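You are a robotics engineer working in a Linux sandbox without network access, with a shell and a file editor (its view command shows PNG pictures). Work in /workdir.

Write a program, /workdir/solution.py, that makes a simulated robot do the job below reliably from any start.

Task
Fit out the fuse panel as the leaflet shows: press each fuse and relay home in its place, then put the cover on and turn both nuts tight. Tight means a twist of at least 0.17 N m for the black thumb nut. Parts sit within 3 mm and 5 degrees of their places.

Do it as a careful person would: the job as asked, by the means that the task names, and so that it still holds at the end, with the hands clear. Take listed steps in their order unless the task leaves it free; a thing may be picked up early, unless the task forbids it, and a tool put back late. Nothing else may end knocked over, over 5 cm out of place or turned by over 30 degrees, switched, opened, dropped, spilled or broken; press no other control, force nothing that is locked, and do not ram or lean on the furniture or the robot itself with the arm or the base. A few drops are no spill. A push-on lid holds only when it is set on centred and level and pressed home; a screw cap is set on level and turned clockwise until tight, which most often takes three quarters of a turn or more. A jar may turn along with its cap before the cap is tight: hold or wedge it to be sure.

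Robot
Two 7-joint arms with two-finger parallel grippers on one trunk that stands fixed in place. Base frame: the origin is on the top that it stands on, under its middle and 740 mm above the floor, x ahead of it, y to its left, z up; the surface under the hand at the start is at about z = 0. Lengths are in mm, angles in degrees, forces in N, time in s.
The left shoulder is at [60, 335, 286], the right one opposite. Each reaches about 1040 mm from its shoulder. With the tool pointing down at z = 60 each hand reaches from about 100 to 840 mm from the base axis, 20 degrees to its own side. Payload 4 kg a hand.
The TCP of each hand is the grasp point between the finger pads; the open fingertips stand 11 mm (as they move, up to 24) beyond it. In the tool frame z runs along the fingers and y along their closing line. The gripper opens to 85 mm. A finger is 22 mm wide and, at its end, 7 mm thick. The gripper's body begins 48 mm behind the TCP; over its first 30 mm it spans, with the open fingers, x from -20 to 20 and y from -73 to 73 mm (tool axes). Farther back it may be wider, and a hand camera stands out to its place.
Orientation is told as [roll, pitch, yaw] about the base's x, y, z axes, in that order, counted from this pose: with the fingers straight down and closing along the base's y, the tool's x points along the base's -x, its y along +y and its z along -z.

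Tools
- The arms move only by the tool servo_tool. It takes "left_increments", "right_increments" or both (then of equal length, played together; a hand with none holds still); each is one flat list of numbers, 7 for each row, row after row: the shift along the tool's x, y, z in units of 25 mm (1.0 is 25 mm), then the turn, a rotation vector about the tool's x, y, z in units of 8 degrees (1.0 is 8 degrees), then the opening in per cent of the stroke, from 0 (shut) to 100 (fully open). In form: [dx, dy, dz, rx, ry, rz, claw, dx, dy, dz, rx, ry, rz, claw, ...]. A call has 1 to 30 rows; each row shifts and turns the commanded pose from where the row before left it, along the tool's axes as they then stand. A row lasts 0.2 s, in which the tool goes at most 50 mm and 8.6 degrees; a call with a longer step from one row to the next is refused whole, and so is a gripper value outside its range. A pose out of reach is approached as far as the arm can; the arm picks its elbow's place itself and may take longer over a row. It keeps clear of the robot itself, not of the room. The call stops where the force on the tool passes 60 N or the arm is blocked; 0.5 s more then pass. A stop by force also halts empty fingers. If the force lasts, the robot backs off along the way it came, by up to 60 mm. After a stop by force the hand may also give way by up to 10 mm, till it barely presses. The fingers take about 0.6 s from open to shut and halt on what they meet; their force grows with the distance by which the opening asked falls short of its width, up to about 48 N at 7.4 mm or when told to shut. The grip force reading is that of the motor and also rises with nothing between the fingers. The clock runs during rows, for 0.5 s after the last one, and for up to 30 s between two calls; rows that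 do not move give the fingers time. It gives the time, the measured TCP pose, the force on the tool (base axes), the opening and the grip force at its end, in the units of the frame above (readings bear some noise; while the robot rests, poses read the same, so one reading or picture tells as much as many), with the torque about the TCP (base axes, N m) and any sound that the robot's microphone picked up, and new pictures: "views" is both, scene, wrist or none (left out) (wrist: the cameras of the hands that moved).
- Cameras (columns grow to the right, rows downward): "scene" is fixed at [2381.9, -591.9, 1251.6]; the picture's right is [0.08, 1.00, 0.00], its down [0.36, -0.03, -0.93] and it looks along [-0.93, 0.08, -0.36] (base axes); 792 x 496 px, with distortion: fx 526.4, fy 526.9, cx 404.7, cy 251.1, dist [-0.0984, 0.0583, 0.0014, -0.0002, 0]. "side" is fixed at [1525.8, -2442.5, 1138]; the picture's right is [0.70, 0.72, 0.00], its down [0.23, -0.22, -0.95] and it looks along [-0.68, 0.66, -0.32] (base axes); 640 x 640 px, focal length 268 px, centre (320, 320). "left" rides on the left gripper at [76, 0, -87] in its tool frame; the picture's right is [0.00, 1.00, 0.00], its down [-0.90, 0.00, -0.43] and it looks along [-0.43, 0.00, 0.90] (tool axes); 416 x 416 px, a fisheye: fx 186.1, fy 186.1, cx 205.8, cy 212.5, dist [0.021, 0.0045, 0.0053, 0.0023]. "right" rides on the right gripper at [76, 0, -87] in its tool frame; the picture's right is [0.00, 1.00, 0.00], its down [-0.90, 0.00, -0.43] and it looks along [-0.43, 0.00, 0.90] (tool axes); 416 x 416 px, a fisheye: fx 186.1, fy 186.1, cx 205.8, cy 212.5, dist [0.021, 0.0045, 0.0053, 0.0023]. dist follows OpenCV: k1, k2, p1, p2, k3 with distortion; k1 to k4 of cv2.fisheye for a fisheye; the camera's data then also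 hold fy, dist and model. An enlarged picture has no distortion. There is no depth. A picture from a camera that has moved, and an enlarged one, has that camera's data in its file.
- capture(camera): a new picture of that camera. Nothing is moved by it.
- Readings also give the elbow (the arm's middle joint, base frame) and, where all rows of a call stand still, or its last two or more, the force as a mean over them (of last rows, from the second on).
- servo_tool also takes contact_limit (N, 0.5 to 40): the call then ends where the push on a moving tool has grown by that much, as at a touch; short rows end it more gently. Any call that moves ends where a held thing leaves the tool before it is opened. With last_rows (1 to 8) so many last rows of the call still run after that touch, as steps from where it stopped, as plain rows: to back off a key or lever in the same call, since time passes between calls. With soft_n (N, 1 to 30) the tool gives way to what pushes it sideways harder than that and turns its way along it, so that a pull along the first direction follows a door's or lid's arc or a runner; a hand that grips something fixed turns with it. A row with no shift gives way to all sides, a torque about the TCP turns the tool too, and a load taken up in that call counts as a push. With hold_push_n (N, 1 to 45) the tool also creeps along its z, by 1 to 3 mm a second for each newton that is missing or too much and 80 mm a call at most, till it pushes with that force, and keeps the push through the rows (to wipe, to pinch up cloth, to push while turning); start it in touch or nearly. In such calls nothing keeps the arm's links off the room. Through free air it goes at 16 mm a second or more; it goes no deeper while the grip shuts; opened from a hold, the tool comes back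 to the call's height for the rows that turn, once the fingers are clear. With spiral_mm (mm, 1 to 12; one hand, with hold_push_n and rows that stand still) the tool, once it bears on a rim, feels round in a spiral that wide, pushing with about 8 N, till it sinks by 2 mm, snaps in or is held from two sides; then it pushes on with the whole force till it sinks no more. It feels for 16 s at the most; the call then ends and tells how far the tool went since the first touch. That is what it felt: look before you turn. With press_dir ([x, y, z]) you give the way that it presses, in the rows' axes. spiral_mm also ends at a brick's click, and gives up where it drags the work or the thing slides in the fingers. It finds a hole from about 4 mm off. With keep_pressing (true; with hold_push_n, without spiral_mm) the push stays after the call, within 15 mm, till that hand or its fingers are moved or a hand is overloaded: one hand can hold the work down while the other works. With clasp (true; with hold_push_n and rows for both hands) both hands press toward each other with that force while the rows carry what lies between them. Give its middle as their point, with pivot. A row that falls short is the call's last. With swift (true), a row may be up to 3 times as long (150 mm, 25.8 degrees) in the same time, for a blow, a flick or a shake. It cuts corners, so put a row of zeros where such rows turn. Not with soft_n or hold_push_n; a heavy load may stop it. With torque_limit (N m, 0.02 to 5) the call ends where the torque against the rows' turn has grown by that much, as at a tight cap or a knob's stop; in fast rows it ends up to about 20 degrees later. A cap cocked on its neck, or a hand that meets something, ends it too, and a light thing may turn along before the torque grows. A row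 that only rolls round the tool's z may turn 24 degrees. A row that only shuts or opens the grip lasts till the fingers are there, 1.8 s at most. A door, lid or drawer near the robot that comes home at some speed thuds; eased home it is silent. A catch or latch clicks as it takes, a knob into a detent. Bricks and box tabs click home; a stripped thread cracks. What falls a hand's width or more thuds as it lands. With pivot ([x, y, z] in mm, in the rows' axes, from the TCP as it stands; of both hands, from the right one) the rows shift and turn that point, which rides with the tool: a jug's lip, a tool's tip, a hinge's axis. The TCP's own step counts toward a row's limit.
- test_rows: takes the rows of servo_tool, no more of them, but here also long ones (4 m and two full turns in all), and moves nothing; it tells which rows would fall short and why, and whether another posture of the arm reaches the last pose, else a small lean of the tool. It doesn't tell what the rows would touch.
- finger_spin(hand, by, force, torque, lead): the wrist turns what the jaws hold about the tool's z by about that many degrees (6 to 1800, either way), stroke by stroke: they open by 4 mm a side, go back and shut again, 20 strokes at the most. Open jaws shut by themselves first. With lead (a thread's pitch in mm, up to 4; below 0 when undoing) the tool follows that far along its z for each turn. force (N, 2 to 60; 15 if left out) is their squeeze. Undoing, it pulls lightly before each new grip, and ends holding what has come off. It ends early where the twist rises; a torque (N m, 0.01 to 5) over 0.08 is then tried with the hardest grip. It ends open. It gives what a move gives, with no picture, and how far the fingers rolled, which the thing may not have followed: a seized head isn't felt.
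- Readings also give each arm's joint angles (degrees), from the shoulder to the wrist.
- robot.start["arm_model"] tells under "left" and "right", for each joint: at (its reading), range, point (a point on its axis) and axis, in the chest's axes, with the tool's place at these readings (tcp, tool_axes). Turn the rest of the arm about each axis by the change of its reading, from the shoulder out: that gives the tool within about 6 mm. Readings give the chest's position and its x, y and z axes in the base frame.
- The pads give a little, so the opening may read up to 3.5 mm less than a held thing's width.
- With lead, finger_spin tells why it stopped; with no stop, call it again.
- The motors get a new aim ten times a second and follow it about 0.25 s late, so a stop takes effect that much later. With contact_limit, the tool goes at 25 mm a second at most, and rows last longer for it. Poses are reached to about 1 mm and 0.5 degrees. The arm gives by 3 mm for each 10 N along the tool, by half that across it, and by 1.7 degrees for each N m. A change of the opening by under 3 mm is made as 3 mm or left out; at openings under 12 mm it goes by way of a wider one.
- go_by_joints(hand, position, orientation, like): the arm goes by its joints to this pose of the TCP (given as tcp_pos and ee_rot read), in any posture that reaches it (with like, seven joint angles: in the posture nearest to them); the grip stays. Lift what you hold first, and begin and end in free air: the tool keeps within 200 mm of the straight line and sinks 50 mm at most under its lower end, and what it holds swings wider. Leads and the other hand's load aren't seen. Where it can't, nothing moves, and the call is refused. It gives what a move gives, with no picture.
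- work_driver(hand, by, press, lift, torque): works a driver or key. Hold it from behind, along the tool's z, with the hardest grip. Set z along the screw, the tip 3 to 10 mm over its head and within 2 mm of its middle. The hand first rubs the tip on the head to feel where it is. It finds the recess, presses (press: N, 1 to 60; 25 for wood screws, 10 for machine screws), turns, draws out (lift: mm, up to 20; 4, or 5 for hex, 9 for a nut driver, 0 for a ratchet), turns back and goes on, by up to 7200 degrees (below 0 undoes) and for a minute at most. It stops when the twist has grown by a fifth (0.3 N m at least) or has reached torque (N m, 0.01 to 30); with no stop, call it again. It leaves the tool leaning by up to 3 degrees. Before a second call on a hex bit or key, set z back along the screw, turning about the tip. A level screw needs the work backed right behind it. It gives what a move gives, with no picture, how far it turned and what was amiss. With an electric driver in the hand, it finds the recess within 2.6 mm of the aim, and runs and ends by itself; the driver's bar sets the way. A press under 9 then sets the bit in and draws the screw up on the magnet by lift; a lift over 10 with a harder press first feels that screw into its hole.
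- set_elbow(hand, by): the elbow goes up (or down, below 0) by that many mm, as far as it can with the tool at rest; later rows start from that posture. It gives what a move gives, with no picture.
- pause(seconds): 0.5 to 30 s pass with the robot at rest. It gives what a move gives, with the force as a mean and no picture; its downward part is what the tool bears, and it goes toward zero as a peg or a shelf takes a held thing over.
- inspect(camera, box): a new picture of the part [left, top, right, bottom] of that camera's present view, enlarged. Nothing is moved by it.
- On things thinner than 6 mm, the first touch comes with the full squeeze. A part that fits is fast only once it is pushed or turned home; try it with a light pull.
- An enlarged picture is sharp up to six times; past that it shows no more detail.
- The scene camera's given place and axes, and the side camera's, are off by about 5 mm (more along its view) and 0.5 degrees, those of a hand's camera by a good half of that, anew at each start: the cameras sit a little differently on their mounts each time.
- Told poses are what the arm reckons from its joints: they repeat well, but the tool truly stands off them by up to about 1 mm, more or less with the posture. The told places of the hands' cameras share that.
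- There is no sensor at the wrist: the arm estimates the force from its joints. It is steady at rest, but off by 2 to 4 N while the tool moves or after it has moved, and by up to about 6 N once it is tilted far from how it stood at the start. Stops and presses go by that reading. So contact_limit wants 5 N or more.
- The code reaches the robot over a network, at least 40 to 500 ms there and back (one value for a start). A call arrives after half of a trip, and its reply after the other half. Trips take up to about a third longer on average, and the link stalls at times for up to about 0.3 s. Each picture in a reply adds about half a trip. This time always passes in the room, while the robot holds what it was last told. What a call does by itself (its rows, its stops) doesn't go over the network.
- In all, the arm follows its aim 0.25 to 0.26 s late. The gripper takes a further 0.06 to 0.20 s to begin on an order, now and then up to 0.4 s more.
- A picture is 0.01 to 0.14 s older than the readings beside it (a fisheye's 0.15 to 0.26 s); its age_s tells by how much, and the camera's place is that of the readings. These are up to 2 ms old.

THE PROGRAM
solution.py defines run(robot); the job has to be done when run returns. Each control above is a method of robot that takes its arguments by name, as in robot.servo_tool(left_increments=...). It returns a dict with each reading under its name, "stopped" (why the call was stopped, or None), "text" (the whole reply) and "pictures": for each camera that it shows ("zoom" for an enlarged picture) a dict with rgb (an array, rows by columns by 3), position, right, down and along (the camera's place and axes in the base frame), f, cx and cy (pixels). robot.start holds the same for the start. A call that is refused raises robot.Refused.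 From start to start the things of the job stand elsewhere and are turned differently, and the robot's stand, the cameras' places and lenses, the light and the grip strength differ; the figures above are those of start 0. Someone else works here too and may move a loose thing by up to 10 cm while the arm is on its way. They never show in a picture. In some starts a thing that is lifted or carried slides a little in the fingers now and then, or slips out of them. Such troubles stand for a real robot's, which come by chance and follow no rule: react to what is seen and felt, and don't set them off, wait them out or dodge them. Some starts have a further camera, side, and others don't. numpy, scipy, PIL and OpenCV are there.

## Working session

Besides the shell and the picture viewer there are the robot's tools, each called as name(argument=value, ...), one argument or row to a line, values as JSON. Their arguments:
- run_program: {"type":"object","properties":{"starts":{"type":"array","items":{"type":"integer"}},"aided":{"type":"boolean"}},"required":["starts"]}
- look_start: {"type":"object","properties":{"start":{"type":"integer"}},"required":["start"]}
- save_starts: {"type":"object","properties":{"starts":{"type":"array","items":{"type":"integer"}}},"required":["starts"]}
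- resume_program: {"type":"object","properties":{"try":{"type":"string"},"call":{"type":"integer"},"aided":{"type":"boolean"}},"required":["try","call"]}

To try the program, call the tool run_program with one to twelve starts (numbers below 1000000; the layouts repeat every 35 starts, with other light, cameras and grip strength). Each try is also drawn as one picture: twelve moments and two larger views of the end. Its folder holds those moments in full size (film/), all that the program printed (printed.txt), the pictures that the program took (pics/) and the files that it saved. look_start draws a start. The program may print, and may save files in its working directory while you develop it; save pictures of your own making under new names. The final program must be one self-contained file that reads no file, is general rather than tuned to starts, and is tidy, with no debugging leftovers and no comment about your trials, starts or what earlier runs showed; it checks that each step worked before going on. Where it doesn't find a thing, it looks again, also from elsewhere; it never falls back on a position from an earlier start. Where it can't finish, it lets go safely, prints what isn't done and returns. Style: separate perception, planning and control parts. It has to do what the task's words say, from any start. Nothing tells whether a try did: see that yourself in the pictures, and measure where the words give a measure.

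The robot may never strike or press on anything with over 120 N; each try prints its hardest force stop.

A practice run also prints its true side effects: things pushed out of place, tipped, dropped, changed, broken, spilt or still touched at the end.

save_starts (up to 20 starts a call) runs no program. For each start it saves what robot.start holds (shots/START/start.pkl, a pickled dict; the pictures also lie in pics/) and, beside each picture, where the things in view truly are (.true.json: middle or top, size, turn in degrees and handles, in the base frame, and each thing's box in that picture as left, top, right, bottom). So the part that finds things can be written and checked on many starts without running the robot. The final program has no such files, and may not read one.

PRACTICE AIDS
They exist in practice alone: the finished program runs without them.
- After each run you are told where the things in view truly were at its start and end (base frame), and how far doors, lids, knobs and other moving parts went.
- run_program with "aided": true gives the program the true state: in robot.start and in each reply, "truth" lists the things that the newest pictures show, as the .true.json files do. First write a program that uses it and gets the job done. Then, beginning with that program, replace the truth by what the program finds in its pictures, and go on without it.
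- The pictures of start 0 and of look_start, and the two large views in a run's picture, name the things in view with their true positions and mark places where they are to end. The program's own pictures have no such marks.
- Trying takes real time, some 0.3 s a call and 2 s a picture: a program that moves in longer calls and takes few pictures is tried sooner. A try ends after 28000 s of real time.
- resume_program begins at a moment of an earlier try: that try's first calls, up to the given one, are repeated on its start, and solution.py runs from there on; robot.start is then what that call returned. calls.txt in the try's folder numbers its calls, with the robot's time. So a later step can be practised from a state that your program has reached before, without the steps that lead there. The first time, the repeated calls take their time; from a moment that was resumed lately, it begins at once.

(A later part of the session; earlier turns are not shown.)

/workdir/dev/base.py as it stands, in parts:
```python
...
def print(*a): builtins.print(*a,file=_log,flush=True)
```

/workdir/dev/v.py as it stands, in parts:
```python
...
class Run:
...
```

```bash
cd /workdir; cat dev/src/e_arm.py; cat dev/dbg.py; cat dev/why.py; cat dev/l.sh
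```

```text
# ======================================================================================
# Control: one arm with its camera
# ======================================================================================

STIFFNESS = 2.0  # about so many N for each mm that the tool is held back


class Setback(Exception):
    """A step did not go as planned."""


class Refusal(Setback):
    """The robot refused a call, and nothing moved."""


class Arm:
    def __init__(self, robot, side):
        start = robot.start
        self.robot, self.side = robot, side
        self.sign = 1 if side == "left" else -1
        self.chain = Chain(start["arm_model"][side], pose(start["chest position"], np.transpose(start["chest axes"])))
        self.lens = start["pictures"][side]
        self.mount = np.eye(4)  # the camera's true pose in its told frame
        self.base = np.eye(4)  # takes this arm's told poses to those that both arms agree on
        self.calibrated = False
        self.grey = None  # the table's colour in this camera
        self.opening = FULL_OPENING
        self.hold = None
        self.still = True
        self.trail = deque(maxlen=5)  # the last postures from which it has travelled
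        self.snapped = False  # whether something has been heard to snap in since the jaws took hold
        self.note(start)
        self.aim = self.T  # the commanded pose, from which rows count
        self.idle_force = self.force  # what the force read when the tool was last known to be free

    def note(self, reply):
        R = Rotation.from_euler("xyz", reply[f"{self.side}_ee_rot"], degrees=True).as_matrix() @ DOWN
        self.T = self.base @ pose(reply[f"{self.side}_tcp_pos"], R)
        self.joints = np.array(reply[f"{self.side}_joint angles"], float)
        self.force = np.array(reply[f"{self.side}_force"], float)
        self.width = reply[f"{self.side}_grip_width"]
        self.stopped, self.text = reply["stopped"], reply["text"]

    def call(self, control, **arguments):
        """Have the robot do something with this arm, and check that what it holds is still there."""
        try:
            self.note(control(**arguments))
        except self.robot.Refused as refusal:
            raise Refusal(f"the {self.side} arm refused: {refusal}") from refusal
        self.still = False
        self.snapped |= "snap" in self.text
        if self.stopped:
            self.aim = self.T
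        if self.hold and self.width < max(self.hold.width - 5, self.opening + 0.5):
            kind, self.hold, self.aim = self.hold.kind, None, self.T
            raise Setback(f"the {kind.name} slipped from the {self.side} hand")

    @property
    def load(self):
        return self.hold.boxes if self.hold else NOTHING

    @property
    def dazzled(self):
        return self.grey.max() > 235

    def serves(self, seat):
        return self.chain.reaches(shifted(seat, (HOVER + 20) * Z))

    def proud(self, seat):
        """How far the held thing is above its seat."""
        return (self.T @ self.hold.T - seat)[2, 3]

    def play(self, path, **options):
        """Take the tool through the poses, one row each. Returns why it was stopped, if it was."""
        for first in range(0, len(path), 30):
            poses = np.array([self.aim, *path[first:first + 30]])
            steps = inverse(poses[:-1]) @ poses[1:]
            rows = np.c_[steps[:, :3, 3] / 25, rotvec(steps[:, :3, :3]) / 8,
                         np.full(len(steps), 100 * self.opening / FULL_OPENING)]
            self.call(self.robot.servo_tool, **{f"{self.side}_increments": rows.ravel().round(5).tolist()}, **options)
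            if self.stopped:
                break
            self.aim = poses[-1]
        return self.stopped

    def move(self, goal):
        """Go straight to a pose through free air. A loaded arm may swing or sag, so it gets time, then another go."""
        for attempt in range(3):
            if attempt == 2:
                self.aim = self.T
            self.play(line(self.aim, goal))
            distance, angle = apart(self.T, goal)
            if distance < 6 and angle < 3:
                return
            if self.stopped or length(self.force) > 20:
                break
        self.aim = self.T
        raise Setback(f"the {self.side} arm fell short by {distance:.0f} mm and {angle:.0f} degrees")

    def swing_to(self, goal, posture):
        """Go to a pose by the joints. Where that is refused, rows take the tool a part of the same way first."""
        told = inverse(self.base) @ goal
        angles = Rotation.from_matrix(told[:3, :3] @ DOWN).as_euler("xyz", degrees=True)
        for share in (0.25, 0.35, 0.5, 1):
            self.trail.append(self.joints)
            try:
                self.call(self.robot.go_by_joints, hand=self.side, position=told[:3, 3].tolist(),
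                          orientation=angles.tolist(), like=posture.tolist())
                if self.stopped or max(apart(self.T, goal)) > 15:
                    raise Setback(f"the {self.side} arm was held up on its way")
                self.aim = goal
                return
            except Refusal:
                change = share * (posture - self.joints)
                track = np.linspace(self.joints, self.joints + change, int(np.abs(change).sum() / 3) + 2)[1:]
                self.play([self.chain.forward(joints)[0] for joints in track])
        self.move(goal)

    def settle(self, goal, points, tolerance=0.45):
        """Bring points of the tool over their places at the goal; the joints move in steps, so it takes some goes."""
        self.move(goal)
        random = np.random.default_rng(0)
        for attempt in range(8):
            if length((place(goal, points) - place(self.T, points)) * (X + Y)).max() < tolerance * (1 + attempt / 8):
                break
            dither = random.uniform(-0.3, 0.3) * Z
            self.play([nudged(shifted(self.aim, dither), 0.6 * difference(goal, self.T))])
        self.idle_force = self.force

    def feel(self, shift, force, step=2.0):
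        """Shift the tool until it is pushed back with the force. Returns whether it was."""
        count = int(length(shift) / step) + 1
        return bool(self.play(shifted(self.aim, np.outer(np.arange(1, count + 1) / count, shift)), contact_limit=force))

    def ease(self):
        """Give way until the tool bears on nothing, so that it is where it is aimed."""
        for _ in range(8):
            strain = self.force - self.idle_force
            if length(strain) < 5:
                break
            self.play([shifted(self.aim, strain * [0.7, 0.7, 1] / STIFFNESS)] * 2)
        self.aim = self.T

    def press(self, force, rocking=0):
        """Push straight down, up to the force, then ease off. Returns whether something snapped in.

        Under load the arm gives way outward, which would cock a part, so the aim is drawn in against that.
        """
        slant = -Z - 0.3 * self.chain.facing(self.T)[0]
        for _ in range(14):
            strain = self.force - self.idle_force
            if self.snapped or strain[2] > force:
                break
            more = min(0.6 * (force + 3 - strain[2]), 11)
            if self.play([shifted(self.aim, (more * slant + 0.7 * strain * (X + Y)) / STIFFNESS)] * 2):
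                break
        if rocking and not self.stopped and not self.snapped:
            self.play(shifted(self.aim, rocking * turn(Z, np.arange(0, 720, 45)) @ X))
        self.play(line(self.aim, self.T))
        self.ease()
        return self.snapped

    def bear_down(self, path, force, **options):
        self.play(path, hold_push_n=force, press_dir=(-self.T[2, :3]).tolist(), **options)
        self.ease()

    def feel_round(self, width, force):
        """Feel for a hole in a spiral, bearing down, and press into it."""
        self.bear_down([self.aim] * 3, force, spiral_mm=width)

    def rub(self, shift, force):
        """Shift the tool along a surface while it bears down on it."""
        self.bear_down(shifted(self.aim, np.outer(np.linspace(-0.15, 1, 30).clip(0), shift)), force,
                       contact_limit=force + 15)

    def open(self, opening):
        self.hold, self.opening = None, min(float(opening), FULL_OPENING)
        self.play([self.aim])

    def shut(self, hold, narrowest, widest):
        """Shut the jaws on a thing and check that it is between them."""
        if hold.endwise:  # the full squeeze could drive the contacts into the pad
            self.open(hold.width - 3)
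        if not hold.endwise or self.width < hold.width - 2.2:
            self.open(0)
        self.snapped = False
        if not narrowest < self.width < widest:
            raise Setback(f"the {self.side} jaws shut to {self.width:.1f} mm on the {hold.kind.name}")
        self.hold = hold if -3.5 < self.width - hold.width < 1.5 else Hold(hold.kind, hold.T, self.width, square=False)

    def look(self, target, radius):
        """An enlarged picture of what lies within the radius of the target."""
        def camera_pose(picture):
            axes = np.transpose([picture["right"], picture["down"], picture["along"]])
            return self.base @ pose(picture["position"], rotation(rotvec(axes)))

        if not self.still:
            self.call(self.robot.pause, seconds=0.5)
            self.still = True
        lens = self.lens
        x, y, z = place(inverse(self.T @ pose(CAMERA, turn(Y, -25.5) @ turn(Z, 90)) @ self.mount), target)
        rim = np.clip((np.array([x, y]) + radius * spins(4)[:, :2, 0]) / max(z, 1), -4, 4)
        matrix = np.array([[lens["f"], 0, lens["cx"]], [0, lens["fy"], lens["cy"]], [0, 0, 1]])
        pixels = cv2.fisheye.distortPoints(rim[None], matrix, np.array(lens["dist"], float))[0]
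        size = np.array(lens["rgb"].shape[1::-1])
        corners = *np.clip(pixels.min(0), 0, size - 20), *np.clip(pixels.max(0), 20, size)
        picture = self.robot.inspect(camera=self.side, box=[round(v) for v in corners])["pictures"]["zoom"]
        if self.grey is None:
            self.grey = np.percentile(picture["rgb"], 60, axis=(0, 1))
        return View(picture, camera_pose(picture) @ self.mount, self.grey)


# ---------------------------------------------------------------- development only
import pickle, time, builtins, traceback
_log = open('log.txt', 'w')
np.set_printoptions(precision=2, suppress=True, linewidth=200)
_state = dict(t=0, n=0, calls=0, t0=time.time())
def log(*a): builtins.print(f"[{_state['t']:.0f}s c{_state['calls']}]", *a, file=_log, flush=True)
_note, _look = Arm.note, Arm.look
def _note2(self, reply):
    _note(self, reply); _state['t'] = reply['t']; _state['calls'] += reply is not self.robot.start
    ex = [l[:230] for l in reply['text'].split('\n') if l and not l.startswith(('left_', 'right_', 'chest', 't:', 'stops so far', 'head pan')) and 'joints allow' not in l]
    if ex and reply is not self.robot.start: log('   TEXT', self.side, ex, *([self.force] if 'snap' in reply['text'] else []))
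def _look2(self, target, radius):
    v = _look(self, target, radius); _state['calls'] += 1; v.n = _state['n']; _state['n'] += 1
    with open('views.pkl', 'ab') as f: pickle.dump(dict(n=v.n, T=v.T, f=v.f, centre=v.centre, grey=self.grey, side=self.side, tool=self.T, target=np.array(target), radius=radius, width=self.width), f)
    return v
Arm.note, Arm.look = _note2, _look2
def keep(tag, **k):
    with open('events.pkl', 'ab') as f: pickle.dump(dict(tag=tag, **k), f)
_init = Arm.__init__
def _init2(self, robot, side):
    if side not in robot.start['pictures']: robot.start['pictures'][side] = robot.capture(camera=side)['pictures'][side]; _state['calls'] += 1
    _init(self, robot, side)
Arm.__init__ = _init2
def print(*a): log('PRINT', *a)
def _fmt(x):
    if isinstance(x, Arm): return x.side[0].upper()
    if isinstance(x, Thing): return f"<{x.kind.name} {x.T[:3,3].round(1)} up{x.T[2,:3]} s={x.score:.2f}>"
    if isinstance(x, Kind): return x.name
    if isinstance(x, Form): return ''
    if isinstance(x, Hold): return f"hold{x.T[:3,3].round(1)}z{x.T[:3,2]}w{x.width}"
    if isinstance(x, np.ndarray): return str(x[:3, 3].round(1)) if x.shape == (4, 4) else str(x.round(1)) if x.size < 8 else '..'
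    if isinstance(x, (list, tuple)): return '..'
    return f'{x:.1f}' if isinstance(x, float) else str(x)
def _trace(cls, name, before=False):
    f = getattr(cls, name)
    def g(self, *a, **k):
        if before: log(name.upper(), *map(_fmt, a))
        r = f(self, *a, **k)
        if not before: log('  ', name, *map(_fmt, a), '->', _fmt(r), *((_fmt(self), self.T[:3, 3].round(1), 'F', self.force, 'w', self.width) if cls is Arm else ()))
        return r
    setattr(cls, name, g)
for _n in ('pick', 'set_down', 'hand_over', 'plug_in', 'recover', 'survey', 'look_round', 'put_cover', 'put_nut', 'make_room', 'drag', 'press_home', 'tighten'):
    if hasattr(Job, _n): _trace(Job, _n, True)
for _n in ('feel', 'feel_round', 'shut', 'settle'): _trace(Arm, _n)
_SHAPES = [k.form.shape for k in LEAFLET] + [k.form.socket for k in LEAFLET] + [PANEL]
_refine, _locate, _calibrate, _fit = refine, locate, calibrate, Job.fit
def refine(shape, colour, T, views, slack, axes=np.eye(3), twins=spins(1)):
    S, s = _refine(shape, colour, T, views, slack, axes, twins)
    log('   refine v', views[0].n, difference(S, T) @ np.kron(np.eye(2), axes), f'{s:.2f}')
    keep('refine', shape=_SHAPES.index(shape), colour=colour, T=T, views=[v.n for v in views], slack=slack, axes=axes, twins=twins, S=S, s=s)
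    return S, s
def locate(thing, views):
    r = _locate(thing, views); log('   locate v', views[0].n, f'{thing.score:.2f}', thing.T[:2, 3].round(), _fmt(r))
    keep('locate', shape=LEAFLET.index(thing.kind), T=thing.T, views=[v.n for v in views], S=r.T, s=r.score); return r
def calibrate(views, panel):
    m, P, e = _calibrate(views, panel); log('cal', difference(m, np.eye(4)), P[:3, 3], f'{heading(P[:3, 0]):.2f} {e:.2f}'); return m, P, e
def _dump(job):
    f = lambda L: [(LEAFLET.index(t.kind), t.T, t.score) for t in L]
    return dict(arms=[(a.mount, a.base, a.grey, a.aim, a.opening) for a in job.arms], panel=job.scene.panel, leaflet=job.scene.leaflet, sighted=f(job.scene.sighted), seated=f(job.scene.seated))
def _restore(job, d):
    f = lambda L: [Thing(LEAFLET[k], T, s) for k, T, s in L]
    for a, v in zip(job.arms, d['arms']): a.mount, a.base, a.grey, a.aim, a.opening = v; a.T = a.base @ a.T
    job.scene = Scene(d['panel'], d['leaflet'], f(d['sighted']), f(d['seated'])); job.surveys = 1
def _fit2(self, kind, seat):
    log('==== FIT', kind.name, seat[:3, 3].round(1), f"real {time.time() - _state['t0']:.0f}", *(a.joints.round() for a in self.arms)); keep('state', calls=_state['calls'], **_dump(self))
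    return _fit(self, kind, seat)
Job.fit = _fit2
_run = run
def run(robot):
    try: _run(robot)
    except BaseException:
        log(traceback.format_exc()); builtins.print(traceback.format_exc()[-80:])
_travel = Job.travel
def _travel2(self, arm, goals):
    try: return _travel(self, arm, goals)
    except Setback as e:
        keep('travel', msg=str(e), side=arm.side, goals=goals, now=[(a.T, a.joints, a.width, a.hold and (LEAFLET.index(a.hold.kind), a.hold.T, a.hold.width)) for a in self.arms], **_dump(self)); raise
Job.travel = _travel2
_survey = Job.survey
def _survey2(self):
    if self.surveys > 7: raise SystemExit('too many surveys')
    _survey(self)
Job.survey = _survey2
_trace(Arm, 'press')
_call = Arm.call
def _call2(self, control, **k):
    try: _call(self, control, **k)
    except Refusal as e:
        log('REFUSED', str(e)[:200], self.joints.round(), np.round(k.get('like', 0))); raise
Arm.call = _call2
"""why.py RUN [k]: explain a failed travel"""
from v import *
np.set_printoptions(precision=1,suppress=True,linewidth=160)
class Rb: start=pickle.load(open('/workdir/shots/0/start.pkl','rb'))
def rebuild(e):
    job=Job(Rb);f=lambda L:[Thing(LEAFLET[k],T,s) for k,T,s in L]
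    job.scene=Scene(e['panel'],e['leaflet'],f(e['sighted']),f(e['seated']))
    for a,(T,j,w,h) in zip(job.arms,e.get('now',[])): a.T,a.joints,a.width,a.hold=T,j,w,h and Hold(LEAFLET[h[0]],h[1],h[2])
    return job
def worst(body,obs):
    g=np.array([clearance(body[:,None],o[None],15) for o in obs]);o,b=np.unravel_index(g.argmin(),g.shape)
    return f'gap {g.min():.0f} box{b} obs{o}{obs[o,:3,3].round()}' if g.min()<15 else 'ok'
if __name__=='__main__':
    e=[e for e in Run(sys.argv[1]).events if e['tag']=='travel'][int(sys.argv[2]) if len(sys.argv)>2 else 0]
    job=rebuild(e);a=getattr(job,e['side']);o=job.other(a);obs=np.vstack([job.scene.obstacles(),o.chain.body(o.joints,o.width,o.load)])
    print(e['msg'],len(e['goals']),'goals; now',a.T[:3,3],a.joints,worst(a.chain.body(a.joints,a.width,a.load),obs),'nobs',len(obs))
    for P in e['goals'][:3]:
        T=P[0]
        print(T[:3,3],T[:3,2],T[:3,0],a.chain.stretch(T).round(),[(p.round().astype(int).tolist(),worst(a.chain.body(p,a.width,a.load),obs)) for p in a.chain.postures(P)[:2]])
#!/bin/sh
# l.sh RUN from_time to_time [width]: compact log
awk -v a=${2:-0} -v b=${3:-99999} '/^\[/{t=substr($1,2)+0} t>=a&&t<=b' /workdir/runs/$1/log.txt | sed -E "s/'stops so far: [0-9]*'(, )?//; s/'head pan[^']*'(, )?//" | grep -v -E '^    |^ \[|TEXT [a-z]* \[\]|TEXT [a-z]* \["stopped in row.*as was asked' | sed -E 's/, "stopped in row.*as was asked.*//; s/settle (\[[^]]*\]).*/settle \1/; s/ +/ /g; s/\[ /[/g; s/-?0\. /0 /g' | cut -c1-${4:-170}
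```

```bash
cd /workdir; dev/l.sh 046_start136 0 130 200 | head -40; cd dev; python why.py 046_start136 0; cat /workdir/dev/src/a_head.py | sed -n 95,170p; grep -n -B2 -A12 "^EASEL\|^BOARD" src/b_models.py | head -70
```

```text
[35s c22] cal [-1.48 0.99 7.85 0.15 -0.12 0.19] [580.26 -40.28 0 ] -0.14 0.24
[73s c42] cal [-2.55 0.25 1. 0.24 0.22 -0.46] [580.01 -40.58 0 ] 0.23 0.22
[85s c52] SURVEY
[85s c52] PRINT Setback: no free way for the left arm.
[85s c52] RECOVER
[85s c52] LOOK_ROUND [314.3 -0.1 242.8]
[85s c52] PRINT Setback: no free way for the left arm.
[85s c52] RECOVER
[85s c52] LOOK_ROUND [314.3 -0.1 242.8]
[85s c52] PRINT Setback: no free way for the left arm.
[85s c52] RECOVER
[85s c52] LOOK_ROUND [314.3 -0.1 242.8]
[85s c52] PRINT Setback: no free way for the left arm.
[85s c52] RECOVER
[85s c52] LOOK_ROUND [314.3 -0.1 242.8]
[85s c52] PRINT Setback: no free way for the left arm.
[85s c52] RECOVER
[85s c52] LOOK_ROUND [314.3 -0.1 242.8]
[85s c52] PRINT Setback: no free way for the left arm.
[85s c52] RECOVER
[85s c52] LOOK_ROUND [314.3 -0.1 242.8]
[85s c52] PRINT Setback: no free way for the left arm.
[85s c52] RECOVER
[85s c52] LOOK_ROUND [314.3 -0.1 242.8]
[85s c52] PRINT Setback: no free way for the left arm.
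[85s c52] RECOVER
[85s c52] LOOK_ROUND [314.3 -0.1 242.8]
[85s c52] PRINT Setback: no free way for the left arm.
[85s c52] RECOVER
[85s c52] LOOK_ROUND [314.3 -0.1 242.8]
[85s c52] PRINT Setback: no free way for the left arm.
[85s c52] RECOVER
[85s c52] LOOK_ROUND [314.3 -0.1 242.8]
[85s c52] PRINT Setback: no free way for the left arm.
[85s c52] RECOVER
[85s c52] LOOK_ROUND [314.3 -0.1 242.8]
[85s c52] PRINT Setback: no free way for the left arm.
[85s c52] PRINT Not done: 1 x brown relay, 1 x white relay, 1 x black relay, 1 x flasher relay, 4 x yellow fuse, 3 x green fuse, 2 x orange fuse, 1 x red fuse, 2 x blue fuse, 1 x cover, 2 x thumb nut
no free way for the left arm 3 goals; now [314.3  -0.1 242.8] [ 53.5  18.4   1.3  96.6  -0.4  65.  -52.4] gap -24 box0 obs31[274. 273. 111.] nobs 48
[467.5 386.1 329.9] [-0.  0. -1.] [ 0.5  0.9 -0. ] 543.0 [([-7, 14, 1, 86, 0, 80, -52], 'gap -26 box0 obs31[274. 273. 111.]'), ([-39, 19, -43, 85, 13, 81, -65], 'gap -24 box0 obs31[274. 273. 111.]')]
[467.5 386.  329.9] [-0.  0. -1.] [ 1.   0.1 -0. ] 543.0 [([-7, 14, 1, 86, 0, 80, 0], 'gap -26 box0 obs31[274. 273. 111.]'), ([-39, 19, -43, 85, 13, 81, -13], 'gap -24 box0 obs31[274. 273. 111.]')]
[467.4 386.1 329.9] [-0.  0. -1.] [ 0.1 -1.  -0. ] 542.0 [([-7, 14, 1, 86, 0, 80, 90], 'gap -26 box0 obs31[274. 273. 111.]'), ([-39, 19, -43, 85, 13, 81, 77], 'gap -24 box0 obs31[274. 273. 111.]')]
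    """T shifted by step[:3] and turned about its own origin by the rotation vector step[3:]."""
    return pose(T[..., :3, 3] + step[..., :3], rotation(step[..., 3:]) @ T[..., :3, :3])


def difference(T, start):
    """The step for which nudged(start, step) is T."""
    return np.r_[T[:3, 3] - start[:3, 3], rotvec(T[:3, :3] @ start[:3, :3].T)]


def apart(A, B):
    """Distance and angle between two poses."""
    step = difference(A, B)
    return np.linalg.norm(step[:3]), np.linalg.norm(step[3:])


def line(start, goal):
    """Poses along a straight way, each as far from the last as the tool goes in one row."""
    distance, angle = apart(goal, start)
    count = int(max(distance / 45, angle / 8)) + 1
    return nudged(start, np.outer(np.arange(1, count + 1) / count, difference(goal, start)))


def tool_axes(yaw):
    """Tool orientation: fingers down, turned by yaw."""
    return turn(Z, yaw) @ DOWN


def upright(R):
    """The nearest orientation with z straight down."""
    return swing(R[:, 2], -Z) @ R


def grid(*axes):
    return np.stack(np.meshgrid(*axes, indexing="ij"), -1).reshape(-1, len(axes)).astype(float)


def spins(count):
    """Poses that divide a full turn about z evenly."""
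    return pose(R=turn(Z, np.arange(count) * 360 / count))


def extent(e):
    return (-e, e) if np.isscalar(e) else e


def box(x, y, z):
    """A box, as the map from the cube of half width 1; each extent is a half width or two limits."""
    limits = np.array([extent(x), extent(y), extent(z)], float)
    return pose(limits.mean(1), np.diag(np.ptp(limits, axis=1) / 2))


def post(radius, z):
    """Four boxes that together enclose a cylinder closely."""
    return spins(8)[:4] @ box(radius, 0.41 * radius, z)


def bulk(boxes):
    """Half widths of boxes along the base axes."""
    return np.abs(boxes[..., :3, :3]).sum(-1)


def clearance(bodies, obstacles, enough):
    """The gap between each body (a row of boxes) and the obstacles, up to enough; below 0 they overlap."""
    between = bodies[:, :, None, :3, 3] - obstacles[:, :3, 3]
    near = (np.abs(between) < bulk(bodies)[:, :, None] + bulk(obstacles) + enough).all(-1)
    body, member, obstacle = np.nonzero(near)
    sides = np.concatenate([bodies[body, member, :3, :3], obstacles[obstacle, :3, :3]], -1)
    rows = np.swapaxes(sides, 1, 2)
    crossed = np.cross(rows[:, :3, None], rows[:, None, 3:]).reshape(-1, 9, 3)
    axes = unit(np.concatenate([rows, crossed], 1) + 1e-6)
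    gaps = np.abs(dot(axes, between[near][:, None])) - np.abs(axes @ sides).sum(-1)
    least = np.full(len(bodies), float(enough))
    np.minimum.at(least, body, gaps.max(-1))
    return least


220-    box((-334, -164), (-76.5, 15), (0, 17)), box((-345, -154), (-76.5, 15), (0, 3)),
221-    box((-339, -163), (50.5, 90.5), (0, 16)), box((-349.5, -153), (50.5, 90.5), (0, 3))])
222:EASEL = np.array([pose(R=turn(X, -25)) @ box((-6, 426), (-2, 130), (0, 305))])  # in the frame of its near corner
223:BOARD = Shape([Piece(cuboid(210, 148.5, sheet(0)), "any")], 400, 1, solid=False)
224:BOARD_PLACE = pose(R=turn(X, 60)) @ pose((210, 148.5, 0))
225-TABLE = box(2000, 2000, (-100, 0))
226-MOUNTS = np.vstack([shifted(post(50, (0, 190)), (60, y, 0)) for y in (-330, 330)])
227-TRUNK = np.array([*post(50, (0, 70)), box((-100, 73), 28, (68, 105)),
228-                  pose(105 * Z, turn(Y, -14)) @ box(22, 22, (0, 900)), *MOUNTS])
229-
230-
231-@dataclass(eq=False)
232-class Kind:
233-    name: str
234-    form: Form
235-    colour: str
236-    seats: np.ndarray  # in the panel's frame
```

View /workdir/runs/046_start136/film.png

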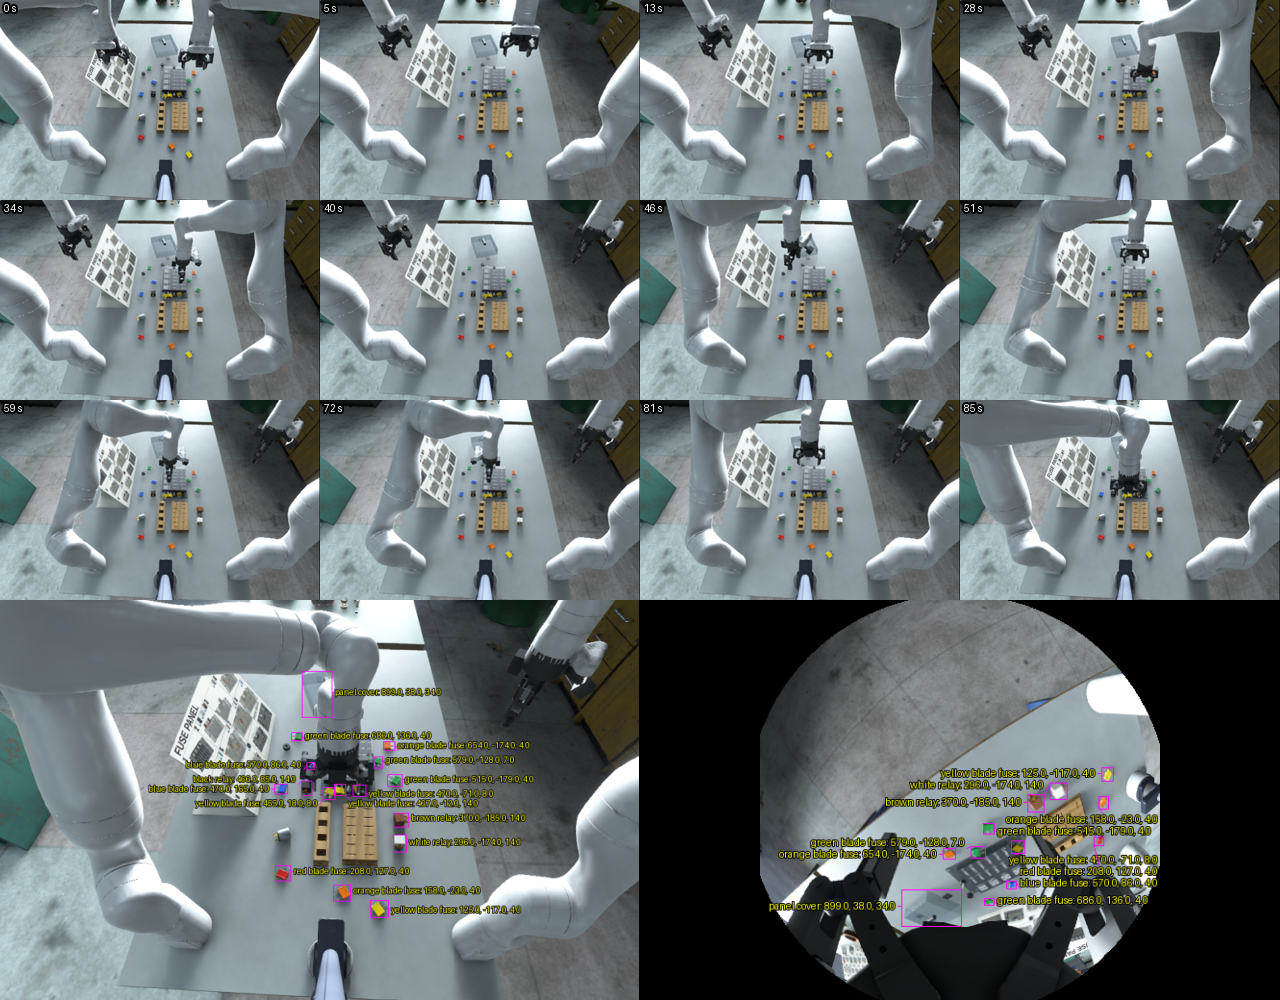

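```bash
cd /workdir; cat dev/src/c_see.py
```

```text
# ======================================================================================
# Perception: pictures, and poses fitted to their edges and colours
# ======================================================================================

# Ranges of hue, saturation and brightness, after the table's grey has been scaled to (1, 1, 1).
COLOURS = {
    "red": ((-15, 8), (0.65, 1), (0.4, 9)),
    "orange": ((17, 40), (0.75, 1), (0.6, 9)),
    "brown": ((12, 24), (0.45, 0.68), (0.35, 1.4)),
    "brass": ((38, 44), (0.55, 1), (0.25, 9)),
    "yellow": ((46, 64), (0.65, 1), (0.6, 9)),
    "green": ((115, 160), (0.55, 1), (0.3, 9)),
    "blue": ((205, 235), (0.6, 1), (0.4, 9)),
    "white": ((-60, 300), (0, 0.12), (1.1, 9)),
    "black": ((-60, 300), (0, 0.2), (0, 0.6)),
    "silver": ((-60, 300), (0, 0.2), (0.5, 9)),
}
EDGE_BINS = 12
FREE = 1e3


class View:
    """One undistorted picture and the pose of the camera that took it."""

    def __init__(self, picture, T, grey):
        self.image = picture["rgb"].astype(np.float32) / np.float32(grey)
        red = cv2.blur(picture["rgb"][..., 0], (3, 3))
        self.glare = red > min(max(0.92 * red.max(), 1.15 * grey[0]), 245)
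        self.T, self.f = T, picture["f"]
        self.centre = np.array([picture["cx"], picture["cy"]])
        self.size = np.array(self.image.shape[1::-1])
        self.colour_maps = {}

    def project(self, points):
        q = (points - self.T[:3, 3]) @ self.T[:3, :3]
        return q[..., :2] / np.maximum(q[..., 2:], 1) * self.f + self.centre

    def pixels(self, points):
        """Rows and columns of the points, and whether they are in the picture."""
        at = np.rint(self.project(points)).astype(int)
        within = np.clip(at, 0, self.size - 1)
        return within[..., 1], within[..., 0], (at == within).all(-1)

    def rays(self, at):
        xy = (at - self.centre) / self.f
        return xy @ self.T[:3, :2].T + self.T[:3, 2]

    def colour(self, name):
        """How well each pixel matches a named colour, from 0 to 1."""
        if name.startswith("not "):
            return 1 - self.colour(name[4:])
        if name not in self.colour_maps:
            hsv = cv2.cvtColor(cv2.blur(self.image, (3, 3)), cv2.COLOR_RGB2HSV)
            hsv[..., 0] = (hsv[..., 0] + 60) % 360 - 60
            low, high = np.float32(COLOURS[name]).T
            excess = np.maximum(low - hsv, hsv - high) / np.float32([4, 0.28, 0.25])
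            gleam = (name == "brass") & self.glare & (hsv[..., 0] > 38) & (hsv[..., 0] < 100) & (hsv[..., 1] > 0.1)
            self.colour_maps[name] = np.maximum(np.clip(1 - excess, 0, 1).prod(-1), gleam)
        return self.colour_maps[name]

    def share(self, colour, points, size):
        """How much of a patch of the given size round each point has the colour."""
        if not len(points):
            return np.zeros(0)
        pixels = int(size * self.f / length(points.mean(0) - self.T[:3, 3])) + 1
        v, u, inside = self.pixels(points)
        return inside * cv2.blur(self.colour(colour), (pixels, pixels))[v, u]

    @cached_property
    def edges(self):
        """Pixels and normal directions of the sharp edges; soft shadows are left out."""
        def gradient(blur):
            level = np.log(cv2.GaussianBlur(self.image, (0, 0), blur) + 0.3)
            return cv2.Sobel(level, -1, 1, 0, scale=500) + 1j * cv2.Sobel(level, -1, 0, 1, scale=500)

        fine = gradient(1.0)
        fine = np.take_along_axis(fine, np.abs(fine).argmax(-1)[..., None], -1)[..., 0]
        strength = np.abs(fine)
        floor = np.clip(4 * np.percentile(strength, 30), 28, 50)
        found = cv2.Canny(fine.real.astype(np.int16), fine.imag.astype(np.int16), floor, 2 * floor, L2gradient=True)
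        sharp = strength > 1.3 * np.abs(gradient(3.0)).max(-1)
        leading = strength > 0.35 * ndimage.maximum_filter(strength, 1 + 2 * int(np.clip(self.f / 200, 1, 6)))
        rows, columns = np.nonzero((found > 0) & sharp & leading)
        return np.c_[columns, rows], np.angle(fine[rows, columns], deg=True)

    @cached_property
    def nearest_edges(self):
        """For each direction and pixel, the nearest edge pixel that runs about that way."""
        at, normals = self.edges
        nearest = np.full((EDGE_BINS, *self.image.shape[:2], 2), -999, np.int16)
        for i in range(EDGE_BINS):
            chosen = at[np.abs((normals - i * 180 / EDGE_BINS + 90) % 180 - 90) < 19]
            if len(chosen):
                blank = np.ones(self.image.shape[:2], np.uint8)
                blank[chosen[:, 1], chosen[:, 0]] = 0
                _, labels = cv2.distanceTransformWithLabels(blank, cv2.DIST_L2, 5, labelType=cv2.DIST_LABEL_PIXEL)
                nearest[i] = chosen[labels - 1]
        return nearest

    def match(self, shape, poses):
        """Pair the shape's edge points with edges of the picture.

        Returns the points, the normals of the planes in which the camera sees the edges, the
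        offsets from the points to the rays of their partners, and which points are in the picture.
        """
        rows = shape.seen_from(self.T[:3, 3], poses)[0]
        points = place(poses, rows[..., :3])
        sight = points - self.T[:3, 3]
        normals = unit(np.cross(sight, rows[..., 3:] @ np.swapaxes(poses[:, :3, :3], 1, 2)))
        direction = np.arctan2(normals @ self.T[:3, 1], normals @ self.T[:3, 0])
        v, u, inside = self.pixels(points)
        rays = unit(self.rays(self.nearest_edges[np.rint(direction / np.pi * EDGE_BINS).astype(int) % EDGE_BINS, v, u]))
        return points, normals, rays * length(sight)[..., None] - sight, inside


def align(shape, start, views, slack, reaches, axes=np.eye(3), moved=0.0):
    """Draw poses onto the pictures' edges, from up to each reach in turn.

    slack tells how far they are likely to be off: along the three axes, then about them.
    Returns the poses, and how unlikely each has become.
    """
    frame = np.kron(np.eye(2), axes)
    stiffness = frame @ np.diag(1 / np.square(slack)) @ frame.T
    moved = np.broadcast_to(moved, (len(start), 6)) @ frame.T
    poses = nudged(start, moved)
    for reach in reaches:
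        H, g = np.tile(stiffness + 0.02 * np.eye(6), (len(start), 1, 1)), -moved @ stiffness
        for view in views:
            points, normals, offsets, inside = view.match(shape, poses)
            J = np.concatenate([normals, np.radians(np.cross(points - poses[:, None, :3, 3], normals))], -1)
            weights = inside * 60 / shape.samples / reach / (1 + dot(offsets, offsets) / reach**2) ** 2
            weighted = np.swapaxes(J * weights[..., None], 1, 2)
            H += weighted @ J
            g += dot(weighted, dot(offsets, normals)[:, None])
        step = np.linalg.solve(H, g[..., None])[..., 0]
        poses, moved = nudged(poses, step), moved + step
    return poses, dot(moved @ stiffness, moved)


def edge_score(shape, poses, views, tolerance):
    """The share of the shape's edges that the pictures show, for each pose."""
    hits, seen = np.zeros((2, len(poses)))
    for view in views:
        _, _, offsets, inside = view.match(shape, poses)
        hits += np.sum(inside * np.exp(-dot(offsets, offsets) / tolerance**2), 1)
        seen += inside.sum(1)
    return hits / np.maximum(seen, shape.samples)


def colour_score(shape, colour, poses, views):
    """How well the shape's faces have their colours in the pictures, for each pose."""
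    names = [name or colour for name in shape.colours]
    hits, seen = np.zeros((2, len(names), len(poses)))
    for view in views:
        rows = shape.seen_from(view.T[:3, 3], poses)[1]
        v, u, inside = view.pixels(place(poses, rows[..., :3]))
        for i, name in enumerate(names):
            if name != "any":
                mine = inside & (rows[..., 3] == i)
                hits[i] += np.sum(mine * view.colour(name)[v, u], 1)
                seen[i] += mine.sum(1)
    return np.sqrt(np.prod((hits + 0.5) / (seen + 0.5), 0))


def ranked(shape, colour, poses, views, tolerance, keep):
    """The best of the poses and their scores, from 0 to 1; best first."""
    scores = np.concatenate([edge_score(shape, some, views, tolerance) * colour_score(shape, colour, some, views)
                             for some in np.array_split(poses, len(poses) // 500 + 1)])
    sunk = -(poses[:, 2, :3] @ shape.corners.T + poses[:, 2, 3:]).min(1)
    scores *= np.clip(1.3 - sunk / (3 + 5 * tolerance), 0, 1)
    order = np.argsort(-scores)[:keep]
    return poses[order], scores[order]


def best_fit(shape, colour, guesses, views, slack, twins=spins(1), reach=4.0, tolerance=0.6):
    """The pose that explains the pictures best, worked out from rough guesses, and its score."""
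    poses, _ = ranked(shape, colour, guesses, views, reach, 24000 // shape.samples)
    poses, _ = align(shape, poses, views, slack, np.geomspace(reach, tolerance, 8))
    random = np.random.default_rng(0)
    for _ in range(2):
        poses, _ = ranked(shape, colour, poses, views, tolerance, 4)
        steps = random.normal(size=(12, len(poses), 6)) * np.minimum(np.divide(slack, 3), [1, 1, 1, 3, 3, 3])
        poses = np.vstack([*nudged(poses, steps), *(poses[:, None] @ twins)])
        poses, _ = align(shape, poses, views, slack, np.geomspace(3, 0.7, 7) * tolerance)
    poses, scores = ranked(shape, colour, poses, views, tolerance, 1)
    return poses[0], scores[0]


def refine(shape, colour, T, views, slack, axes=np.eye(3), twins=spins(1)):
    """A pose that is known to about the slack, corrected from the pictures, and its score."""
    count = 120 + 12 * len(twins)
    trials = np.random.default_rng(0).normal(size=(count, 6)) * slack * np.linspace(0, 1.5, count)[:, None]
    starts = np.resize(T @ twins, (count, 4, 4))
    poses, oddness = align(shape, starts, views, slack, np.geomspace(2, 0.3, 9), axes, trials)
    scores = edge_score(shape, poses, views, 0.5) * colour_score(shape, colour, poses, views)
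    best = np.argmax(scores - 0.004 * oddness)
    return poses[best], scores[best]


LEVEL = [FREE, FREE, 3, 0.3, 0.3, FREE]
LOOSE = [FREE] * 6


def find_panel(view, about):
    """The panel's pose in a wide picture, and its score."""
    guesses = grid(np.arange(-100, 101, 4), np.arange(-60, 61, 4), [-8, 0, 8])
    guesses = pose(about + guesses * (X + Y), turn(Z, guesses[:, 2]))
    return best_fit(PANEL, None, guesses, [view], [FREE, FREE, 8, 0.5, 0.5, FREE], reach=3, tolerance=1.2)


def calibrate(views, panel):
    """From pictures of the panel: the camera's true pose in its told frame, the panel's pose, and the misfit."""
    sightings = []
    for view in views:
        guesses = shifted(panel, grid(np.arange(-15, 16, 2.5), np.arange(-15, 16, 2.5), [0]))
        seen, quality = best_fit(PANEL, None, guesses, [view], [FREE, FREE, 10, 1, 1, 3], reach=2.5)
        points, normals, offsets, inside = (found[0] for found in view.match(PANEL, seen[None]))
        good = inside & (length(offsets) < 0.7) & (quality > 0.4)
        rays = unit(points + offsets - view.T[:3, 3])
        planes = unit(normals - rays * dot(normals, rays)[:, None]) @ view.T[:3, :3]
        sightings.append((view.T, place(inverse(seen), points[good]), planes[good]))

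    def unpack(values):
        return nudged(np.eye(4), values[:6]), pose((*values[6:8], 0), turn(Z, values[8]))

    def misfit(values):
        mount, T = unpack(values)
        errors = [dot(planes, place(inverse(told @ mount) @ T, points)) for told, points, planes in sightings]
        return np.concatenate([*errors, values[:6] / [4, 4, 4, 0.5, 0.5, 0.5]])

    solved = least_squares(misfit, np.r_[np.zeros(6), panel[:2, 3], heading(panel[:3, 0])])
    return (*unpack(solved.x), solved.fun.std() if len(solved.fun) > 800 else np.inf)


def floor_under(points, fixtures):
    """The height of the fixture, if any, that stands on each point of the table."""
    within = (np.abs(place(inverse(fixtures), points + Z)) < 1).all(-1)
    return np.max(within * (fixtures[:, 2, 3] + fixtures[:, 2, 2])[:, None], axis=0)


def hidden(points, eye, solid):
    """Which of the points a box hides from the eye."""
    start, ends = place(inverse(solid), eye), place(inverse(solid), points)
    crossings = (np.array([-1, 1])[:, None, None] - start) / (ends - start + 1e-9)
    return np.maximum(crossings.min(0).max(-1), 0) < np.minimum(crossings.max(0).min(-1), 1)


def resting_poses(form, points, headings):
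    return shifted((spins(headings)[:, None] @ form.rests).reshape(-1, 4, 4), points[:, None]).reshape(-1, 4, 4)


def spot(view, kind, points):
    """Things of a kind that seem to lie at some of the given points of the floor."""
    form = kind.form
    points = points[view.share(kind.colour, points + 1.3 * form.rests[0, :3, 3], 20) > (0.12 if form is NUT else 0.25)]
    poses = resting_poses(form, points, 5 if form is NUT else 18)
    if form.shape.pins:
        pins, standing = place(poses, form.boxes[-1, :3, 3]), np.abs(poses[:, 2, 2]) > 0.9
        poses = poses[np.where(standing, view.share("brass", pins, 24) > 0.01, view.share("brass", pins, 10) > 0.08)]
    if not len(poses):
        return []
    poses, _ = ranked(form.shape, kind.colour, poses, [view], 4, 400)
    poses, _ = align(form.shape, poses, [view], [FREE, FREE, 1.5, 6, 6, FREE], np.geomspace(4, 1, 7))
    poses, scores = ranked(form.shape, kind.colour, poses, [view], 1, 400)
    return distinct([Thing(kind, T, score) for T, score in zip(poses, scores) if score > 0.1])


def spot_cover(view, kind, points):
    """The cover, if it seems to stand at one of the given points of the table."""
    points = points[np.unique(points // 18, axis=0, return_index=True)[1]]
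    poses, _ = ranked(COVER.shape, kind.colour, resting_poses(COVER, points, 19), [view], 8, 1000)
    poses, _ = align(COVER.shape, poses, [view], LEVEL, np.geomspace(10, 2, 5))
    T, score = best_fit(COVER.shape, kind.colour, poses, [view], LEVEL, reach=3, tolerance=1.5)
    return [Thing(kind, T, score)] if score > 0.33 and view.share("silver", T[None, :3, 3], 120) > 0.7 else []


def distinct(things):
    """Of sightings of one kind that lie on each other, only the best scoring; best first."""
    kept = []
    for thing in sorted(things, key=lambda thing: -thing.score):
        if all(other.kind is not thing.kind or length((thing.T - other.T)[:2, 3]) > 20 for other in kept):
            kept.append(thing)
    return kept


def locate(thing, views):
    """The thing as close pictures from several sides show it: lying level, or else in any attitude."""
    form, colour = thing.kind.form, thing.kind.colour
    foot = np.r_[thing.T[:2, 3], max(place(thing.T, form.shape.corners)[:, 2].min(), 0)]
    around = foot + grid([-8, 0, 8], [-8, 0, 8], [0])
    if form is COVER:
        return Thing(thing.kind, *best_fit(form.shape, colour, resting_poses(form, around, 90), views, LEVEL, reach=8,
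                                           tolerance=1.6))
    level, level_score = best_fit(form.shape, colour, resting_poses(form, around, 18), views, LEVEL)
    cloud = foot + grid(np.arange(-21, 22, 3), np.arange(-21, 22, 3), np.arange(3, 34, 3))
    likely = np.min([view.share(colour, cloud, 20) for view in views], 0) - length(cloud - thing.T[:3, 3]) / 150
    tumbled = pose(np.resize(cloud[np.argsort(-likely)[:30]], (3000, 3)), Rotation.random(3000, 0).as_matrix())
    leans = np.random.default_rng(0).normal(size=(500, 2, 6)) * [3, 3, 4, 20, 20, 20]
    guesses = np.vstack([*nudged(np.array([level, thing.T]), leans), tumbled])
    loose, loose_score = best_fit(form.shape, colour, guesses, views, LOOSE, form.twins)
    if level_score > loose_score - 0.04:
        return Thing(thing.kind, level, level_score)
    return Thing(thing.kind, loose, loose_score)


def find_leaflet(views, panel):
    """The frame at the near end of the leaflet's foot, which is the first long line left of the panel."""
    rays = [(view.T[:3, 3], view.rays(view.edges[0])) for view in views]
    points = np.vstack([eye - sight * eye[2] / sight[:, 2:] for eye, sight in rays])
    points = points[(points[:, 1] > panel[1, 3] + 125) & (length(points - (500, 200, 0)) < 400)]
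    lines = []
    for R in turn(Z, np.arange(-30, 30, 0.5)):
        along, across = np.floor((points @ R)[:, :2] / (4, 3)).T
        row, cell = np.divmod(np.unique(1000 * across + along + 100), 1000)
        ends = np.flatnonzero(np.abs(np.diff(cell, append=1e9)) + 9 * np.diff(row, append=1e9) > 3)
        for first, last in zip(np.r_[0, ends + 1], ends):
            if last - first > 50:
                lines.append((last - first, pose(R @ (4 * (cell[first] - 100), 3 * row[first], 0), R)))
    middles = np.array([place(T, 2 * count * X)[1] for count, T in lines])
    nearest = [line for line, middle in zip(lines, middles) if middle < middles.min() + 25]
    if not nearest:
        return None
    count, rough = max(nearest, key=lambda line: line[0])
    shifts = grid(np.arange(-130, 100, 3) + 2 * count, np.arange(-18, 13, 3), np.arange(-2, 3))
    guesses = rough @ pose(shifts * (X + Y), turn(Z, shifts[:, 2])) @ pose(-2 * count * X) @ BOARD_PLACE
    board, _ = best_fit(BOARD, None, guesses, views, [FREE, FREE, 0.1, 0.1, 0.1, FREE], reach=3, tolerance=1.5)
    return board @ inverse(BOARD_PLACE)
```

```bash
cd /workdir; cat dev/v.py; cd dev; python - <<'E'
from why import *
r=Run('046_start136')
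e=[e for e in r.events if e['tag']=='travel'][0]
print(e['leaflet'],e['panel'])
print(len(r.views) if hasattr(r,'views') else dir(r))
E
python v.py 046_start136 14-19 0.6 3; ls ../tmp | tail -30
```

```text
"""Run viewer: R=Run('015_start0'); R.view(n); R.events; R.show([n,...]) draws views with their fitted overlays"""
import sys,os,glob,pickle,cv2,numpy as np
sys.path.insert(0,'/workdir/dev')
import lib
from lib import *
from u import draw, edgeim
def many(f):
    o=[]
    if not os.path.exists(f): return o
    with open(f,'rb') as h:
        while True:
            try: o.append(pickle.load(h))
            except (EOFError, pickle.UnpicklingError): return o
SHAPES=[k.form.shape for k in LEAFLET]+[k.form.socket for k in LEAFLET] + [PANEL]
def mont(ims,cols,out='/workdir/tmp/a.png'):
    h=max(i.shape[0] for i in ims);w=max(i.shape[1] for i in ims);rows=-(-len(ims)//cols)
    o=np.zeros((rows*h,min(cols,len(ims))*w,3),np.uint8)
    for k,i in enumerate(ims): o[k//cols*h:k//cols*h+i.shape[0],k%cols*w:k%cols*w+i.shape[1]]=i
    if os.path.exists(out): os.remove(out)
    cv2.imwrite(out,o)
class Run:
    def __init__(s,d):
        s.d=glob.glob(f'/workdir/runs/*{d}')[-1] if not d.startswith('/') else d
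        s.views=many(s.d+'/views.pkl');s.events=many(s.d+'/events.pkl')
        s.files=sorted(glob.glob(s.d+'/pics/*_zoom.png'),key=lambda f:int(os.path.basename(f).split('_')[0]))
        s.files=s.files[len(s.files)-len(s.views):]
    def view(s,n):
        v=s.views[n];r=View(dict(rgb=cv2.imread(s.files[n])[:,:,::-1],f=v['f'],cx=v['centre'][0],cy=v['centre'][1]),v['T'],v['grey']);r.n=n;return r
    def pic(s,n,scale=.7,overlay=True):
        ev=[e for e in s.events if n in e.get('views',[])] if overlay else []
        return draw(s.view(n),[(SHAPES[e['shape']],e['S']) for e in ev],scale,f"{n} "+' '.join(f"{e['s']:.2f}" for e in ev))
    def show(s,ns,scale=.7,cols=4,overlay=True): mont([s.pic(n,scale,overlay) for n in ns],cols)
if __name__=='__main__':
    a=sys.argv;ns=[]
    for x in a[2].split(','):
        p=x.split('-');ns+=range(int(p[0]),int(p[-1])+1)
    Run(a[1]).show(ns,float(a[3]) if len(a)>3 else .7,int(a[4]) if len(a)>4 else 4,len(a)<6)
[[  0.9   0.4  -0.   32.6]
 [ -0.4   0.9   0.  248.9]
 [  0.    0.    1.   -0.3]
 [  0.    0.    0.    1. ]] [[  1.    0.    0.  580.3]
 [ -0.    1.    0.  -40.3]
 [  0.    0.    1.    0. ]
 [  0.    0.    0.    1. ]]
20
t13.py
t14.py
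t15.py
t16.py
t17.py
t2.py
t20.py
t21.py
t22.py
t23.py
t24.py
t25.py
t3.py
t30.py
t31.py
t32.py
t33.py
t34.py
t35.py
t36.py
t37.py
t38.py
t39.py
t4.py
t5.py
t6.py
t7.py
t8.py
t9.py
x.py
```

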